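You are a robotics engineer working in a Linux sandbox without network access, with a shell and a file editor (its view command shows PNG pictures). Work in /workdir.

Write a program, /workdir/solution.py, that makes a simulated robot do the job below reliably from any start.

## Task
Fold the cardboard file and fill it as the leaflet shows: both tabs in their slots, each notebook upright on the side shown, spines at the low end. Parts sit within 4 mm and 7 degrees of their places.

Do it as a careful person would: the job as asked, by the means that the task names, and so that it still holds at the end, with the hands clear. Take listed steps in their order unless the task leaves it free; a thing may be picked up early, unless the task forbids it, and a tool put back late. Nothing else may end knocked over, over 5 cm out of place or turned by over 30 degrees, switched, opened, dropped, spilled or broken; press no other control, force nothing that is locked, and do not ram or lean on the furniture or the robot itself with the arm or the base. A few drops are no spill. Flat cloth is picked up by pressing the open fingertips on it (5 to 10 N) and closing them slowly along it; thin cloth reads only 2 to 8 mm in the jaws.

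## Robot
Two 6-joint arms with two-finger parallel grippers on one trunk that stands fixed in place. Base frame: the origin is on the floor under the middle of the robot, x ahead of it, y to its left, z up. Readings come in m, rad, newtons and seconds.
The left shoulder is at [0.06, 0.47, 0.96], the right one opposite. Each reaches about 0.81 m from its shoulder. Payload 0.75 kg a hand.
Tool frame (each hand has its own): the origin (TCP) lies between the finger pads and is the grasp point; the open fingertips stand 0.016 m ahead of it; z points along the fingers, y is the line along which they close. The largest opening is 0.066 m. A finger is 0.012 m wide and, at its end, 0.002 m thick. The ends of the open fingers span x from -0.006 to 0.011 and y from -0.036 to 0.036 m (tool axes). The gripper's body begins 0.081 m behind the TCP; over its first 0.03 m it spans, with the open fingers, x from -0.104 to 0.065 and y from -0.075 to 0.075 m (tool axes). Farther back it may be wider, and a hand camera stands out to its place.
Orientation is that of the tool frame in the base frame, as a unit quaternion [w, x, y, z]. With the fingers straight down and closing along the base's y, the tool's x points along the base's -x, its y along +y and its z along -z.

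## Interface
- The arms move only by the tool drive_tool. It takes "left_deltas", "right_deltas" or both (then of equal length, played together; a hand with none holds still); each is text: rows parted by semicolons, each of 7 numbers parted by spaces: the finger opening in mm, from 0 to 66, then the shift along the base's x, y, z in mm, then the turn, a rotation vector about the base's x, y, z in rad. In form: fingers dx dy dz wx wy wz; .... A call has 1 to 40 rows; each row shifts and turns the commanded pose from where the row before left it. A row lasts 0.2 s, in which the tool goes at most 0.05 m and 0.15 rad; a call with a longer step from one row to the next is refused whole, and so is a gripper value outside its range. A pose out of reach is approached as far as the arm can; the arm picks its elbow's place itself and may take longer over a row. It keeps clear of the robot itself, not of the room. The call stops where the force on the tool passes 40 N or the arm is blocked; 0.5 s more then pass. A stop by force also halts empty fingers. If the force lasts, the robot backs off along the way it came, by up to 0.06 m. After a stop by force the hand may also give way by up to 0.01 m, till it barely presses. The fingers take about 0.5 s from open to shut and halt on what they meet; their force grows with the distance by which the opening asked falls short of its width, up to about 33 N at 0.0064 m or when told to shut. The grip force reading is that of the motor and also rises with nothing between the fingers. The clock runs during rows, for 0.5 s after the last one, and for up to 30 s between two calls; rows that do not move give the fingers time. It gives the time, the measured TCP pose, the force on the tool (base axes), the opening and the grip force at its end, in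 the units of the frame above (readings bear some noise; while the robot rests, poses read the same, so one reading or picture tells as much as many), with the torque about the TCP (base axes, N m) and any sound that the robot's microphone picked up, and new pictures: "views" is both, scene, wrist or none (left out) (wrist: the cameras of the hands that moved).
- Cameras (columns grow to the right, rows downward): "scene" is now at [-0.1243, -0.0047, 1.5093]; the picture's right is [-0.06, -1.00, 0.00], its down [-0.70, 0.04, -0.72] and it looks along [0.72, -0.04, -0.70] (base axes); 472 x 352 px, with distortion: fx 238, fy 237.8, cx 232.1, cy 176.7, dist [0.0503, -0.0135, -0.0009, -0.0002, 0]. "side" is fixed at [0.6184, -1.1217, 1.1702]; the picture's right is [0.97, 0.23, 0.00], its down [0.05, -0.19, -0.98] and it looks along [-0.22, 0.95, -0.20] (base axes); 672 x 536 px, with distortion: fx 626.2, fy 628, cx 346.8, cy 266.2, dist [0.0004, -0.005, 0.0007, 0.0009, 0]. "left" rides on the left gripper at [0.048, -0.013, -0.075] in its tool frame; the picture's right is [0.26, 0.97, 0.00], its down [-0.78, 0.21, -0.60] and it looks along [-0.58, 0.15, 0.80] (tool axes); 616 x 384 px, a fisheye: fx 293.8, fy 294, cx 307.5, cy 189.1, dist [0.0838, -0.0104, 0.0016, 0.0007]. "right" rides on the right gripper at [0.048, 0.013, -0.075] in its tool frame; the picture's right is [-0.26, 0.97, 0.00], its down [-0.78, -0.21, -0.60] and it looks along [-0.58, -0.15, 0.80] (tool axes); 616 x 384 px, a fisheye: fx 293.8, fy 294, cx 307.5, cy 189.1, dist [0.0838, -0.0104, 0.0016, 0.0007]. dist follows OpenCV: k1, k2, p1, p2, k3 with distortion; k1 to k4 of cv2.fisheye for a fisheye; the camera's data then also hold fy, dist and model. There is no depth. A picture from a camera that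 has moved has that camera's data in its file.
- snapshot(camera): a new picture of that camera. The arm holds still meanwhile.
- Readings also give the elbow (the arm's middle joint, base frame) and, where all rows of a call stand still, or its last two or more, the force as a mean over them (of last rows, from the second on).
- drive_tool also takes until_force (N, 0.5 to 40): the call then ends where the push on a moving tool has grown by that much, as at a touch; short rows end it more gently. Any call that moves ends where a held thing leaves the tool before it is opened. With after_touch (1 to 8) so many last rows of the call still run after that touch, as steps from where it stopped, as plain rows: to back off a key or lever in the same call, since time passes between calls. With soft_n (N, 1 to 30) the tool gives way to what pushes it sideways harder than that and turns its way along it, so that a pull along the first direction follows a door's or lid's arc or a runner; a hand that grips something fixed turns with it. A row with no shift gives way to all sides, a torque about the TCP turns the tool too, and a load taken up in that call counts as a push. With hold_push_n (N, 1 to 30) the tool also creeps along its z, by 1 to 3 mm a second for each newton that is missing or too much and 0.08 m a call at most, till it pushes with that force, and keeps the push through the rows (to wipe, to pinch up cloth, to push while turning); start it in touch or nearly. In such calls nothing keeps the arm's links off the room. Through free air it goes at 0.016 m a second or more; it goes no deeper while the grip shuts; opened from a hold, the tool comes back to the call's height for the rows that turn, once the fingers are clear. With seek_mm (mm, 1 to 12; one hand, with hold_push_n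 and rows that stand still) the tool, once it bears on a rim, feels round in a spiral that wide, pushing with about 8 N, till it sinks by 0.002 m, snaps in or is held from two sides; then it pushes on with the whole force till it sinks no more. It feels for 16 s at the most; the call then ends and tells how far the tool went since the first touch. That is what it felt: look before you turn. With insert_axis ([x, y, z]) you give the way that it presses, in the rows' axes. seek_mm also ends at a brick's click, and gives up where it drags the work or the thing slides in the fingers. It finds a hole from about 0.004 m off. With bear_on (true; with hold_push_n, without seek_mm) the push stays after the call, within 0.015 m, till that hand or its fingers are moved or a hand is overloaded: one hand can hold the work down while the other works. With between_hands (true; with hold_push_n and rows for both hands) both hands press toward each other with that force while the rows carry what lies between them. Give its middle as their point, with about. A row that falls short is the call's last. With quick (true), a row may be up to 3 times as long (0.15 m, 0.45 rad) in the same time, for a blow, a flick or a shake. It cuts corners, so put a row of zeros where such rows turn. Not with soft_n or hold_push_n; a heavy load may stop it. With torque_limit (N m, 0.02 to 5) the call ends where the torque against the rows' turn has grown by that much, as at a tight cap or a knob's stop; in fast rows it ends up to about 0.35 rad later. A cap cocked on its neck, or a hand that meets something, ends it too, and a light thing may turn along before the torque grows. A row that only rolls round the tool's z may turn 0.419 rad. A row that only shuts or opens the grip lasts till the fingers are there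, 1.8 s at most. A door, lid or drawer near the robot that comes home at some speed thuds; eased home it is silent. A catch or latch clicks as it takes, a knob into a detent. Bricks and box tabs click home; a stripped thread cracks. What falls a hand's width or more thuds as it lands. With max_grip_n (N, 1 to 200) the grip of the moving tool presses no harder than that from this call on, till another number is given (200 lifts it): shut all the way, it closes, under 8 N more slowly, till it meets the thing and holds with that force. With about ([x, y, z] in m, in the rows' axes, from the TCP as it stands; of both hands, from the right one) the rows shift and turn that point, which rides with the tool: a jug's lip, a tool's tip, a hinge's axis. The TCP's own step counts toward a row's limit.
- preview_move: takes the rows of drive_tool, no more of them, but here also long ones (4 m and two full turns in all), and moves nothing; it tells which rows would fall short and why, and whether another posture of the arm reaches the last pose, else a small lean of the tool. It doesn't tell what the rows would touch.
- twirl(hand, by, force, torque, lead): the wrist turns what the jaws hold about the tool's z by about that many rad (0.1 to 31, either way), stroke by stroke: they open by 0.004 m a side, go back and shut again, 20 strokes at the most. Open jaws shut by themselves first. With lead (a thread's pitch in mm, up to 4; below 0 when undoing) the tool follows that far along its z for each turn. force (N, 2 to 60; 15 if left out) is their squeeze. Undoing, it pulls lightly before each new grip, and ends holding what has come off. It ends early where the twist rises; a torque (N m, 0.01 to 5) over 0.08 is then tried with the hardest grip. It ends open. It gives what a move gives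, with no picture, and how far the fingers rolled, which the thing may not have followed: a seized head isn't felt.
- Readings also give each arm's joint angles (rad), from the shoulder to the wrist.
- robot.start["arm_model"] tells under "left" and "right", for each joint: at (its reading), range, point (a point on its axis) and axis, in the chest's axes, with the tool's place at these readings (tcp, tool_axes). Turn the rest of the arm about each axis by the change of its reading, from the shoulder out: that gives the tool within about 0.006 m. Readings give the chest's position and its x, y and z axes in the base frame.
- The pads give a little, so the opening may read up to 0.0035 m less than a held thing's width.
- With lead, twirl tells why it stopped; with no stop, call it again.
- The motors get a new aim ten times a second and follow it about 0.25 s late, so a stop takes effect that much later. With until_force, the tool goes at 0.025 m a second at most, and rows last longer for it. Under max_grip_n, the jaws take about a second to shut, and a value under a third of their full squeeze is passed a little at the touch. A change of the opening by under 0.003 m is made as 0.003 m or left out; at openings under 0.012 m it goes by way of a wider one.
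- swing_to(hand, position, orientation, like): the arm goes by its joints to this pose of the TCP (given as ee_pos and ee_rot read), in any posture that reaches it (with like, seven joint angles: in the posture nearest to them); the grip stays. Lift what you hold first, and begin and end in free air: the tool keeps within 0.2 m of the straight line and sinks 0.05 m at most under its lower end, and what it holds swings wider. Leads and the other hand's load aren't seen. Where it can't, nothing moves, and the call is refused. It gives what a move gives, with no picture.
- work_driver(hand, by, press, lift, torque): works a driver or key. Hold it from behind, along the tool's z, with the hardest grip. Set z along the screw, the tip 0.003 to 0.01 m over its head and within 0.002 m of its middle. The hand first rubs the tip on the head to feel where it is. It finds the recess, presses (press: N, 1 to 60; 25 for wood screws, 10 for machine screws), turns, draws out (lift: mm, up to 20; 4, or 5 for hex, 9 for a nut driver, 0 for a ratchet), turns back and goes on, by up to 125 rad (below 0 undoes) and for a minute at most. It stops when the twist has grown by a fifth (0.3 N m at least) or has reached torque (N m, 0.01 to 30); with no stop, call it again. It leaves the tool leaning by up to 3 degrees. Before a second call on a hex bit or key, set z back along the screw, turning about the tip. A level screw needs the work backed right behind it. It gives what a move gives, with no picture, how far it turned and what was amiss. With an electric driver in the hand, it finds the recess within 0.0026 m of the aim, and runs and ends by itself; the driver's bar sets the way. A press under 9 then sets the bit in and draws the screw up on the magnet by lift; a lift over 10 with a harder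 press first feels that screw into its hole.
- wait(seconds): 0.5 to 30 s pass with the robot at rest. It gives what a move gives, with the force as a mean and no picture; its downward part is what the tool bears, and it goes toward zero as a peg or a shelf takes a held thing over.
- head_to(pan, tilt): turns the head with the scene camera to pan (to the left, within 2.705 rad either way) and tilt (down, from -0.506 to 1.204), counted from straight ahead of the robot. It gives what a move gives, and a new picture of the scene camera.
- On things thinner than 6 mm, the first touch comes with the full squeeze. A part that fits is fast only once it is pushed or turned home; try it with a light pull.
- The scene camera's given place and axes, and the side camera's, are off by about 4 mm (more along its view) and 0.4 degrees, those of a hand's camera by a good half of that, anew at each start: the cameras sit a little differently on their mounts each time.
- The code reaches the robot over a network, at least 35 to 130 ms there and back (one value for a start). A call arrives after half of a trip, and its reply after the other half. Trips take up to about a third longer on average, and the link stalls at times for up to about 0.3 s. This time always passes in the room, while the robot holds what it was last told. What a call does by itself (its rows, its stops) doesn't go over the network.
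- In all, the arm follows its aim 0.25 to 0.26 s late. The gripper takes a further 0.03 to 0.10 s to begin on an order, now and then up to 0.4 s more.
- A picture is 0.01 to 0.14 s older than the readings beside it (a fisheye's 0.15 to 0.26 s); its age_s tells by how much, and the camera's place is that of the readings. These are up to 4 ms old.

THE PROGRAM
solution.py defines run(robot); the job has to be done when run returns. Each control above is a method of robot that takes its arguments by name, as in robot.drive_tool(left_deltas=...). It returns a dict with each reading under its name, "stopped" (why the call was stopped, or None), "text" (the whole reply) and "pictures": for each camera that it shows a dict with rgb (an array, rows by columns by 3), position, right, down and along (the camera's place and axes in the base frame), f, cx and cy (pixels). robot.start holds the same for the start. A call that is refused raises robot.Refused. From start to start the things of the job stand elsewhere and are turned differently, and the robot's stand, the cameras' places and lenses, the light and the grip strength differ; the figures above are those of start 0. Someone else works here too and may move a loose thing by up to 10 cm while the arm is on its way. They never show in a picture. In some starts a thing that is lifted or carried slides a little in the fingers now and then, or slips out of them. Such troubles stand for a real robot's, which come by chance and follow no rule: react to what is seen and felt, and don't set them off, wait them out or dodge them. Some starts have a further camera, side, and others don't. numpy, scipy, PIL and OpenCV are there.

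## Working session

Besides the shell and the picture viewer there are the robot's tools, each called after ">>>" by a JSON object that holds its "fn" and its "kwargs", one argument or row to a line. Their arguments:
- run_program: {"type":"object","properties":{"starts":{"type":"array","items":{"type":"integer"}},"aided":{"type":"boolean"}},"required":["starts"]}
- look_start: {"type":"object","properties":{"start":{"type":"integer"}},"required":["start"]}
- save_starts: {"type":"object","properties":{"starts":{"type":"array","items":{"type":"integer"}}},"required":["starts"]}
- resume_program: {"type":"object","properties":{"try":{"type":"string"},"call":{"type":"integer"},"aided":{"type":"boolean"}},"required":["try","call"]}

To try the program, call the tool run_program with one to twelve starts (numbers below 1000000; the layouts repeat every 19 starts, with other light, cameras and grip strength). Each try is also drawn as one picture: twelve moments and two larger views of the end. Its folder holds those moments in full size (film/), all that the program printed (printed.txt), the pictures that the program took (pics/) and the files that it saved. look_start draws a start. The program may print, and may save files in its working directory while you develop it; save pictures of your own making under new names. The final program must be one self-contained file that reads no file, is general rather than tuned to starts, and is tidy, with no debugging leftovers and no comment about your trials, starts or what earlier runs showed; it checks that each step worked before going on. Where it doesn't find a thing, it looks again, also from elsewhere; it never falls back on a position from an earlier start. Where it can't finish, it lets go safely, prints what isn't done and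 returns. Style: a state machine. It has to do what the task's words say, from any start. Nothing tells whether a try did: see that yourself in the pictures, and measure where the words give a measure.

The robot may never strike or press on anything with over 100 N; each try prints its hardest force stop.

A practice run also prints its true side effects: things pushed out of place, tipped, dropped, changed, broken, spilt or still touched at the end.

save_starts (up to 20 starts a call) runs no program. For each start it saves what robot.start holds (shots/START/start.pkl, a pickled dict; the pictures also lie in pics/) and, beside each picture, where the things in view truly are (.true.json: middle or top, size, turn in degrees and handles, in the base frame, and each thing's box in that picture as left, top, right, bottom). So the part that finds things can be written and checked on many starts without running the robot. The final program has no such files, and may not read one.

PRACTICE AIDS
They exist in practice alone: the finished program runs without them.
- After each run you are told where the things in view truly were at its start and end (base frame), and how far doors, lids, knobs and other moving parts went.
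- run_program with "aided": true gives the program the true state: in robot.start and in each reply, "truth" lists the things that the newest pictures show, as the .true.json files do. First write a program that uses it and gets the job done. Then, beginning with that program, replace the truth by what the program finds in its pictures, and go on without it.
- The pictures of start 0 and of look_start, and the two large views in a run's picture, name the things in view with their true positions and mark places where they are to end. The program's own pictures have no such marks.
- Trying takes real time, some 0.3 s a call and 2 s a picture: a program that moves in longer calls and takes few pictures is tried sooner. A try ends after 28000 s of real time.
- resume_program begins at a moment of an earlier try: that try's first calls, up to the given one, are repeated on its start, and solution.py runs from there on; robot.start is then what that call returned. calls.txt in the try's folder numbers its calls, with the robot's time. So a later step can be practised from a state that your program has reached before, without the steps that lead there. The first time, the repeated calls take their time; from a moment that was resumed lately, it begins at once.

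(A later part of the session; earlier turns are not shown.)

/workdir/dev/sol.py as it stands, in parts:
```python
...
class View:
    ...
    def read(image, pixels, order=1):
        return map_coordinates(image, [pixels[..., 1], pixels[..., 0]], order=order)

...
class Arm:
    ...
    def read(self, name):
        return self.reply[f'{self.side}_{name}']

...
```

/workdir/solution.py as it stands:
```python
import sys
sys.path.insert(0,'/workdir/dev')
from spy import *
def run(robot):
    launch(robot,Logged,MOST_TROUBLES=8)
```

```bash
cd /workdir; for d in runs/108_start*; do echo $d; grep REL $d/out.txt | awk '{print $2,$7}' | python3 -c "
import sys,numpy as np
r={}
for l in sys.stdin:
    n,e=l.split(); r.setdefault(n,[]).append([float(v) for v in e.split(',')])
for n,v in r.items(): print('  ',n,len(v),np.round(np.mean(v,0),1),np.round(np.std(v,0),1))
"; grep REL $d/out.txt | tail -2; done; cat dev/end.py
```

```text
runs/108_start418
   orange 3 [0.1 0.8 0.1] [0.2 0.3 0.1]
   green 2 [ 0.6  0.6 -0.7] [0.  0.1 0.1]
   REL orange n6 true 0.4,-1.6,0.2 err 0.3,0.4,-0.0 mis 1.4
   REL green n6 true -0.8,0.6,0.2 err 0.7,0.7,-0.6 mis 1.2
runs/108_start419
   orange 8 [ 0.4 -0.9  0. ] [0.5 0.6 0.5]
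   green 7 [ 0.1 -1.1 -0.1] [0.3 0.3 0.5]
   REL orange n7 true -2.2,2.0,-0.4 err -0.5,-1.5,0.7 mis 2.7
   REL green n7 true -1.0,2.5,0.6 err -0.4,-1.2,0.4 mis 2.0
runs/108_start420
   orange 3 [-0.   1.4 -0.5] [0.1 0.2 0.2]
   green 2 [ 0.8  0.6 -0.6] [0.1 0.1 0. ]
   REL orange n7 true 0.3,-1.1,0.2 err -0.0,1.7,-0.3 mis 0.6
   REL green n7 true -0.8,0.4,0.2 err 0.8,0.7,-0.5 mis 1.0
runs/108_start421
   orange 3 [ 0.2  0.8 -0.5] [0.1 0.1 0.4]
   green 2 [-0.1  1.  -0.4] [0.1 0.1 0.1]
   REL orange n6 true -0.9,-2.2,0.5 err 0.3,0.9,-0.8 mis 1.3
   REL green n6 true -0.5,-0.9,0.5 err 0.0,1.1,-0.4 mis 0.5
runs/108_start422
   orange 3 [-0.2  0.2 -0.7] [0.4 0.1 0.1]
   green 5 [ 0.   0.3 -0.2] [0.1 0.4 0.2]
   REL orange n6 true 0.2,-1.8,0.4 err 0.3,0.1,-0.6 mis 1.8
   REL green n6 true 0.6,-1.5,-0.6 err 0.3,0.6,0.2 mis 1.4
runs/108_start423
   orange 3 [ 0.5  0.4 -0.4] [0.3 0.5 0.2]
   green 4 [0.3 0.  0.1] [0.2 0.5 0.3]
   REL orange n6 true -1.2,-0.9,0.6 err 0.4,-0.2,-0.6 mis 1.2
   REL green n6 true -1.1,-0.3,-0.4 err -0.0,0.7,0.3 mis 1.3
runs/108_start426
   orange 5 [ 0.4 -0.2  0.1] [0.3 0.7 0.3]
   green 3 [ 0.3 -0.9 -0.4] [0.2 0.1 0.1]
   REL orange n6 true -0.8,0.8,-0.7 err 0.2,-0.9,0.5 mis 0.6
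   REL green n6 true -1.5,1.3,0.3 err 0.4,-0.8,-0.5 mis 1.1
runs/108_start431
   orange 10 [ 0.4 -0.9  0. ] [0.6 1.1 0.4]
   green 7 [ 0.4 -1.1  0. ] [0.4 0.5 0.3]
   REL orange n6 true -1.7,3.2,-0.4 err -0.0,-1.2,-0.3 mis 2.7
   REL green n6 true -0.4,-0.2,0.6 err 0.6,-0.8,-0.4 mis 1.0
runs/108_start437
   orange 3 [-0.   0.5 -0.2] [0.2 0.  0.3]
   green 3 [-0.7  0.3 -0.1] [0.4 0.3 0.1]
   REL orange n8 true -0.6,0.8,0.2 err -0.1,0.5,-0.4 mis 1.4
   REL green n8 true 0.6,-0.4,0.2 err -0.2,0.4,-0.2 mis 0.5
runs/108_start456
   orange 4 [ 0.4 -0.4 -0.1] [0.5 0.2 0.2]
   green 2 [-0.2 -0.4 -0.2] [0.4 0.2 0. ]
   REL orange n8 true 0.9,2.2,0.3 err -0.4,-0.3,-0.5 mis 2.0
   REL green n8 true 0.2,-0.1,0.3 err 0.2,-0.2,-0.3 mis 0.6
"""judge an end state from the pasted truth: file x y yaw, orange x y yaw, green x y yaw (m, deg)"""
import sys,numpy as np
for a in sys.argv[1:]:
    v=np.array(a.split(','),float).reshape(3,3); c,s=np.cos(np.radians(v[0,2])),np.sin(np.radians(v[0,2]))
    print([(round(float(1000*((b-v[0])[:2]@(c,s))),1),round(float(1000*((b-v[0])[:2]@(-s,c))-y),1),float((b[2]-v[0,2]+180)%360-180)) for b,y in ((v[1],-14.5),(v[2],14))])
```

```bash
cd /workdir; wc -l dev/sol.py; sed -n 1,400p src/80_job*.py
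```

```text
2621 dev/sol.py

# ------------------------------------------------------------------ the job

def errand(step):
    return step.name if isinstance(step, Fold) else f'put the {step.name} notebook in its place'


class Job:
    """A state machine: each state is a method that does its part and gives the next state."""

    MOST_TRIES, MOST_TROUBLES = 9, 20

    def __init__(self, robot):
        self.robot, self.room = robot, Room()
        self.left, self.right = Arm(robot, 'left', self.room), Arm(robot, 'right', self.room)
        self.left.partner, self.right.partner = self.right, self.left
        self.eyes, self.planner = Eyes(robot, self.room), Planner(self.room, self.left, self.right)
        self.working = self.holder = self.watcher = self.load = self.doubted = None
        self.calibrated = self.located = self.lost = False
        self.state = self.expected = None
        self.clicked, self.filed, self.brought, self.folded_at = set(), {}, {}, []
        self.tries, self.slides, self.shifts, self.troubles = Counter(), 0, 0, 0

    def run(self, state):
        while state and self.troubles < self.MOST_TROUBLES + 4:
            try:
                state = state()
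            except (Trouble, self.robot.Refused, ValueError) as trouble:
                print('Trouble:', trouble)
                self.troubles += 1
                state = partial(self.recover, trouble) if self.troubles <= self.MOST_TROUBLES else self.finish

    # ------------------------------------------------------------- states

    def survey(self):
        for arm in (self.left, self.right):
            arm.park()
        self.believe(self.eyes.survey(elsewhere=self.troubles > 0))
        return self.calibrate

    def calibrate(self):
        for arm, count, distances in ((self.left, 9, (280, 380)), (self.right, 6, (300, 500))):
            calibrate(self.use(arm), self.room, self.state, self.eyes.chance, count, distances)
            self.use(None)
            if spot_distance(self.state[:3], self.eyes.sight_file(self.state, 112, 48)) > 12:
                raise Trouble('the blank was moved while it was measured')
        self.calibrated = True
        return self.inspect

    def search(self):
        self.use(None)
        sighted = np.r_[self.eyes.sight_file(self.expected, 320, 180), self.expected[3:]]
        self.room.file_states = [self.state, self.expected, sighted]
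        return partial(self.inspect, sighted)

    def inspect(self, sighted=None):
        expected = self.expected if sighted is None else sighted
        guesses = [expected, np.r_[expected[:3], self.state[3:]], self.state]
        guesses += [altered(expected, fold.result) for e in (LOW, TALL) if latched(expected, e) and e not in self.clicked
                    for fold in FOLDS if fold.name == f'curl the {END_WORD[e]} wall']
        guesses = [guess for i, guess in enumerate(guesses) if all(abs(guess - other).max() > 3 for other in guesses[:i])]
        coming = [fold for fold in FOLDS if not fold.done(expected)][:1]
        creases = {name for name, slot in SLOT.items() if abs(expected - self.state)[slot] > 8}
        creases |= {name for fold in coming for name in list(fold.result)[:1]}
        state, views = self.eyes.find_file(self.use(self.left), guesses, creases)
        self.believe(state)
        for book in self.filed.values():
            frame, more = self.eyes.find_book(self.left, book, self.place(book))
            self.room.put(book, frame)
            views += more
        for book in self.filed.values():
            self.eyes.relate(self.left, views, state, book)
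        self.eyes.look_round()
        return self.decide

    def decide(self):
        unloads = self.tries['unload']
        if len(self.filed) == 2 and unloads < 2 and not self.in_place(BOOKS[0], 3.2 + 0.3 * unloads):
            return partial(self.unload, BOOKS[1])
        steps = [fold for fold in FOLDS if not fold.done(self.state) and not self.filed]
        steps += [book for book in list(self.filed.values())[-1:]
                  if self.shifts < 4 and not self.in_place(book, 2.6 + 0.2 * self.shifts)]
        steps += [book for book in BOOKS if book.name not in self.filed]
        if not steps or self.tries[steps[0].name] >= self.MOST_TRIES:
            return self.finish
        step = steps[0]
        if step is BOOKS[0] and not self.filed and not self.located:
            return self.locate
        failures = [spot for name, spot in self.folded_at if name == step.name]
        stuck = sum(spot_distance(self.state[:3], spot) < 40 for spot in failures) > 1
        movable = self.slides < 4 and not self.filed
        if movable and (stuck or self.planner.best_ease(step, self.state, self.state[None, :3])[0] < EASY - 0.03):
            coming = [later for later in steps[:4] if later is not BOOKS[1]]
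            found = self.planner.relocation(coming, self.state, failures if stuck else [])
            if found:
                return partial(self.slide, *found)
        self.slides = 0
        self.tries[step.name] += 1
        return partial(self.fold if isinstance(step, Fold) else self.adjust if step.name in self.filed else self.fetch, step)

    def slide(self, arm, script):
        self.slides += 1
        self.expected = np.r_[spot_of(on_table(self.state[:3]) @ script.carried[-1]), self.state[3:]]
        self.perform(arm, script)
        return self.inspect

    def fold(self, fold):
        self.folded_at.append((fold.name, self.state[:3]))
        way = self.choose_way(fold)
        self.expected = altered(self.state, fold.result)
        clicks = self.left.clicks + self.right.clicks
        self.perform(*self.planner.ways(fold, self.state)[way])
        if self.left.clicks + self.right.clicks > clicks:
            self.clicked |= {e for e in (LOW, TALL) if ('inner', e) in fold.result and latched(self.expected, e)}
        return self.inspect

    def locate(self):
        """Measure both notebooks, since the file has to be put where it can take them."""
        self.located = True
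        for book in BOOKS:
            self.look_at(book)
        return self.decide

    def fetch(self, book):
        """Take a notebook from where it stands and carry it to a gate near the file."""
        self.shifts = 0
        if self.tries[book.name] > 1:
            self.use(self.right)
            self.eyes.sight_book(book)
        frame = self.look_at(book)
        grip, gate, out = way = self.planner.ways_to_load(book)[self.choose_way(book)]
        route = book_route(book, frame, self.place(book)[None], gate, out)[0]
        self.take(book, route[0], grip, self.planner.book_margins(book, way, self.state[None, :3]))
        self.load.bring(*route[1:5], step=6)
        self.load.bring(*route[5:12])
        self.brought[book.name] = grip, self.load.trail
        return partial(self.insert, book, way_in(book, gate))

    def insert(self, book, stops):
        """Lower the notebook into the file, while the other hand's camera watches."""
        load = self.load
        self.reserve(self.place(book) @ stops)
        self.watch(load.frame, fit_held_book)
        if not load.can_follow(self.place(book) @ stops, Room()):
            raise Trouble(f'the {book.name} notebook has turned too far in the fingers')
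        load.bring(*self.place(book) @ stops[:3], step=8)
        self.room.put(book, self.place(book))
        for aside in (0, -2, 2, -4):
            self.watch(load.frame, fit_held_book)
            if load.lower(*self.place(book) @ shift(y=aside) @ stops[2:], up(self.place(book), 4)):
                return partial(self.seat, book)
            load.reach(up(load.frame, stops[2][2, 3] + TABLE - load.frame[2, 3]), 6)
        raise Trouble(f'the {book.name} notebook does not go into the file')

    def adjust(self, book):
        """Take hold of a notebook that stands in the file but not in its place, and shift it there."""
        self.shifts += 1
        frame, place = self.look_at(book), self.place(book)
        route = np.array([frame, up(frame, 14), up(place, 14), place])
        margins = [self.planner.carry_margins(book, grip, route[None]) for grip in book.grips]
        best = int(np.argmax([min(each_one.max(), 0.3) for each_one in margins]))
        if margins[best].max() < BARELY:
            raise Trouble(f'no room to {errand(book)}')
        self.take(book, frame, book.grips[best], margins[best])
        self.reserve(route)
        self.load.shift_to(place)
        return partial(self.seat, book)

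    def unload(self, book):
        """Take a notebook out again by the way it came, to make room for the fingers at the one beside it."""
        self.tries['unload'] += 1
        self.tries[BOOKS[0].name] = self.shifts = 0
        frame, (grip, trail) = self.look_at(book), self.brought[book.name]
        self.take(book, frame, grip, self.planner.carry_margins(book, grip, np.array([[frame, *trail[:-5:-1]]])))
        self.load.trail = trail
        self.load.reach(up(self.load.frame, 14), 3)
        self.let_go()
        return self.inspect

    def seat(self, book):
        """Stand the notebook on the file's floor, and shift it until it is seen to be in its place."""
        load = self.load
        for corrections in range(5):
            if not load.set_down(self.place(book)):
                break
            views = self.watch(self.place(book), fit_book)
            self.room.put(book, load.frame)
            self.eyes.relate(self.watcher, views, self.state, book)
            load.seen_at(self.room.books[book.name])
            if corrections == 4 or misplaced(book, load.frame, self.state) < 1.7 + 0.2 * corrections:
                break
            load.take()
            load.shift_to(self.place(book))
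        self.let_go()
        return self.inspect

    def recover(self, trouble):
        self.expected = self.state if self.load else self.expected
        self.let_go()
        if not self.calibrated:
            return self.survey
        self.lost = isinstance(trouble, Lost) and not self.lost
        return self.search if self.lost else self.inspect

    def finish(self):
        self.let_go()
        self.use(None)
        if self.state is None:
            print('Not done: nothing was folded or filled.')
            return
        undone = [fold for fold in FOLDS if not fold.done(self.state)] + [book for book in BOOKS if not self.in_place(book, 4)]
        print('Not done: ' + '; '.join(map(errand, undone)) + '.' if undone else 'The file is folded and filled.')

    # ------------------------------------------------------------ helpers

    def believe(self, state):
        for name, book in self.filed.items():
            self.room.put(book, on_table(state[:3]) @ inverse(on_table(self.state[:3])) @ self.room.books[name])
        self.state = self.expected = state
        self.room.file_states = [state]

    def place(self, book):
        return on_table(self.state[:3]) @ book.place

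    def in_place(self, book, within):
        return book.name in self.filed and misplaced(book, self.room.books[book.name], self.state) < within

    def confirm(self, view, outline, frame):
        """Make sure from the hand's camera that a thing has not been moved, unless it was just found there again."""
        doubted, self.doubted = self.doubted, None
        if (doubted is None or spot_distance(doubted, spot_of(frame)) > 5) and not self.eyes.still_there(view, outline, frame):
            self.expected, self.doubted = self.state, spot_of(frame)
            raise Trouble('what the hand came for does not look as it did')

    def look_at(self, book):
        """Measure a standing notebook with the camera of the hand that is to take it."""
        self.room.put(book, self.eyes.find_book(self.use(self.right), book, self.room.books[book.name])[0])
        return self.room.books[book.name]

    def take(self, book, frame, grip, margins):
        """Grip a standing notebook as if it stood at some frame, in the posture that has the widest margin."""
        arm, seen = self.right, self.room.books[book.name]
        flip, posture, _ = np.unravel_index(margins.argmax(), margins.shape)
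        tip = frame @ book_hold(book, *grip) @ (FLIP if flip else HERE)
        arm.travel(arm.reach.joints(hover(tip))[posture])
        self.confirm(book_view(arm.look(), book, self.room.hiding(book)), partial(book_outline, book, seen), seen)
        arm.grip(44 + 2 * abs(carry(inverse(seen) @ frame, -book.size[0] / 2 * X)[1]), FULL)
        if not arm.move(tip, step=8):
            raise Trouble(f'the hand met something over the {book.name} notebook')
        self.load = Load(arm, book, frame)
        self.load.take()

    def reserve(self, frames):
        """Keep the watching arm out of the way that the notebook in the hand is to go."""
        load = self.load
        self.room.reserved = [box for frame in frames for box in (standing(frame, load.book.size), *load.arm.boxes(frame @ load.hold))]

    def watch(self, frame, fit):
        """Measure the notebook at the hand, and the file, with the other hand's camera; gives the views."""
        load, self.watcher = self.load, self.load.arm.partner
        frame, views = self.eyes.find_book(self.watcher, load.book, frame, fit)
        load.seen_at(frame)
        state, more = self.eyes.find_file(self.watcher, [self.state], (), [standing(frame, load.book.size)], views[-2:])
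        self.believe(state)
        return views + more

    def let_go(self):
        """Take the hands off whatever they are at. A notebook in the air is first stood somewhere."""
        arm, watcher, load = self.working, self.watcher, self.load
        self.watcher = None
        if watcher:
            watcher.travel(PARKED)
        self.room.reserved = []
        if load:
            load.leave(self.room, partial(self.planner.can_fetch, load.book, self.state))
            self.load = None
            self.filed.pop(load.book.name, None)
            if misplaced(load.book, self.room.books[load.book.name], self.state) < 25:
                self.filed[load.book.name] = load.book
        elif arm:
            arm.push = np.zeros(3)
            arm.grip(WIDE)
            if self.room.distance(arm.tip[:3, 3]) < 50:
                arm.move(back(arm.tip, 40), up(back(arm.tip, 40), 40), step=10)
        self.release_hold()

    def use(self, arm):
        """Only one arm is over the table at a time."""
        if self.working not in (None, arm):
            self.working.park()
        self.working = arm
        return arm

    def choose_way(self, step):
        ease = self.planner.ease(step, self.state, self.state[None, :3])[:, 0]
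        if ease.max() < BARELY:
            self.located = False
            raise Trouble(f'no room to {errand(step)}')
        worth = [min(e, 0.3) - 0.005 * way - 0.06 * self.tries[step.name, way] - 0.2 * (e < FAIR) - (e < BARELY) for way, e in enumerate(ease)]
        way = int(np.argmax(worth))
        self.tries[step.name, way] += 1
        return way

    def perform(self, arm, script):
        """Play a script on the file, while the other hand holds it if need be."""
        turned = self.approach(self.use(arm), script)
        view = arm.look().balance(self.state[:2]).but(boxes=self.eyes.in_the_way(arm))
        self.confirm(view, partial(contour, self.state), on_table(self.state[:3]))
        self.room.file_states = [self.state, self.expected]
        if script.holds and not self.hold(arm, script):
            raise Trouble('the other hand missed the side')
        self.play(arm, script, turned)
        self.release_hold()
        arm.grip(WIDE)

    def approach(self, arm, script):
        """Go to where a script begins, in the posture that suits it best; gives the way round of the hand."""
        margins = script.margins(arm, self.state[None, :3])[..., 0]
        flip, posture = np.unravel_index(margins.argmax(), margins.shape)
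        turned = FLIP if flip else HERE
        arm.travel(arm.reach.joints(on_table(self.state[:3]) @ script.path()[0] @ turned)[posture])
        return turned

    def play(self, arm, script, turned):
        arm.grip(script[0][2]['opening'], FULL)
        halted, needless, clicks = False, False, arm.clicks
        for i, (action, args, options) in enumerate(script):
            if action in ('if_propped_open', 'in_any_case'):
                needless = action == 'if_propped_open' and arm.width < 15
            elif needless:
                continue
            elif action == 'go_on_alone':
                self.release_hold()
            elif action == 'hold_unless_clicked':
                if arm.clicks == clicks:
                    self.hold(arm, script)
            elif action == 'move':
                tips = on_table(self.state[:3]) @ np.array(args) @ turned
                first = np.linalg.norm((tips - arm.tip)[:, :3, 3], axis=1).argmin() if halted else 0
                opening = np.broadcast_to(arm.opening if options['opening'] is None else options['opening'], len(tips))[first:]
                halted = not arm.move(*tips[first:], **{**options, 'opening': opening})
                if halted and i < script.approach:
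                    raise Trouble('the hand met something on its way to the card')
            else:
                getattr(arm, action)(*args)

    def hold(self, arm, script):
        """Grip the file with the other hand; false if its fingers miss the card."""
        hold = script.holds[script.hold_margins(arm, self.state[None, :3]).argmax()]
        self.holder = arm.partner
        self.play(self.holder, hold, self.approach(self.holder, hold))
        return CARD - 3.5 < self.holder.width < 4 * CARD

    def release_hold(self):
        arm, self.holder = self.holder, None
        if arm:
            arm.press(0)
            arm.grip(26)
            arm.move(back(arm.tip, 85))
            arm.grip(WIDE)
            arm.park()


def run(robot):
    job = Job(robot)
    job.run(job.survey)
```

```bash
cd /workdir; cp dev/sol.py dev/final_109.py; cp dev/sol.py solution.py; md5sum solution.py; python3 -m pyflakes solution.py 2>/dev/null | head; python3 -c "import ast;ast.parse(open('solution.py').read())"; grep -n "open(\|truth\|pickle\|imwrite" solution.py | head
```

```text
9f27e78a60e937800398e2b604458f85  solution.py
```

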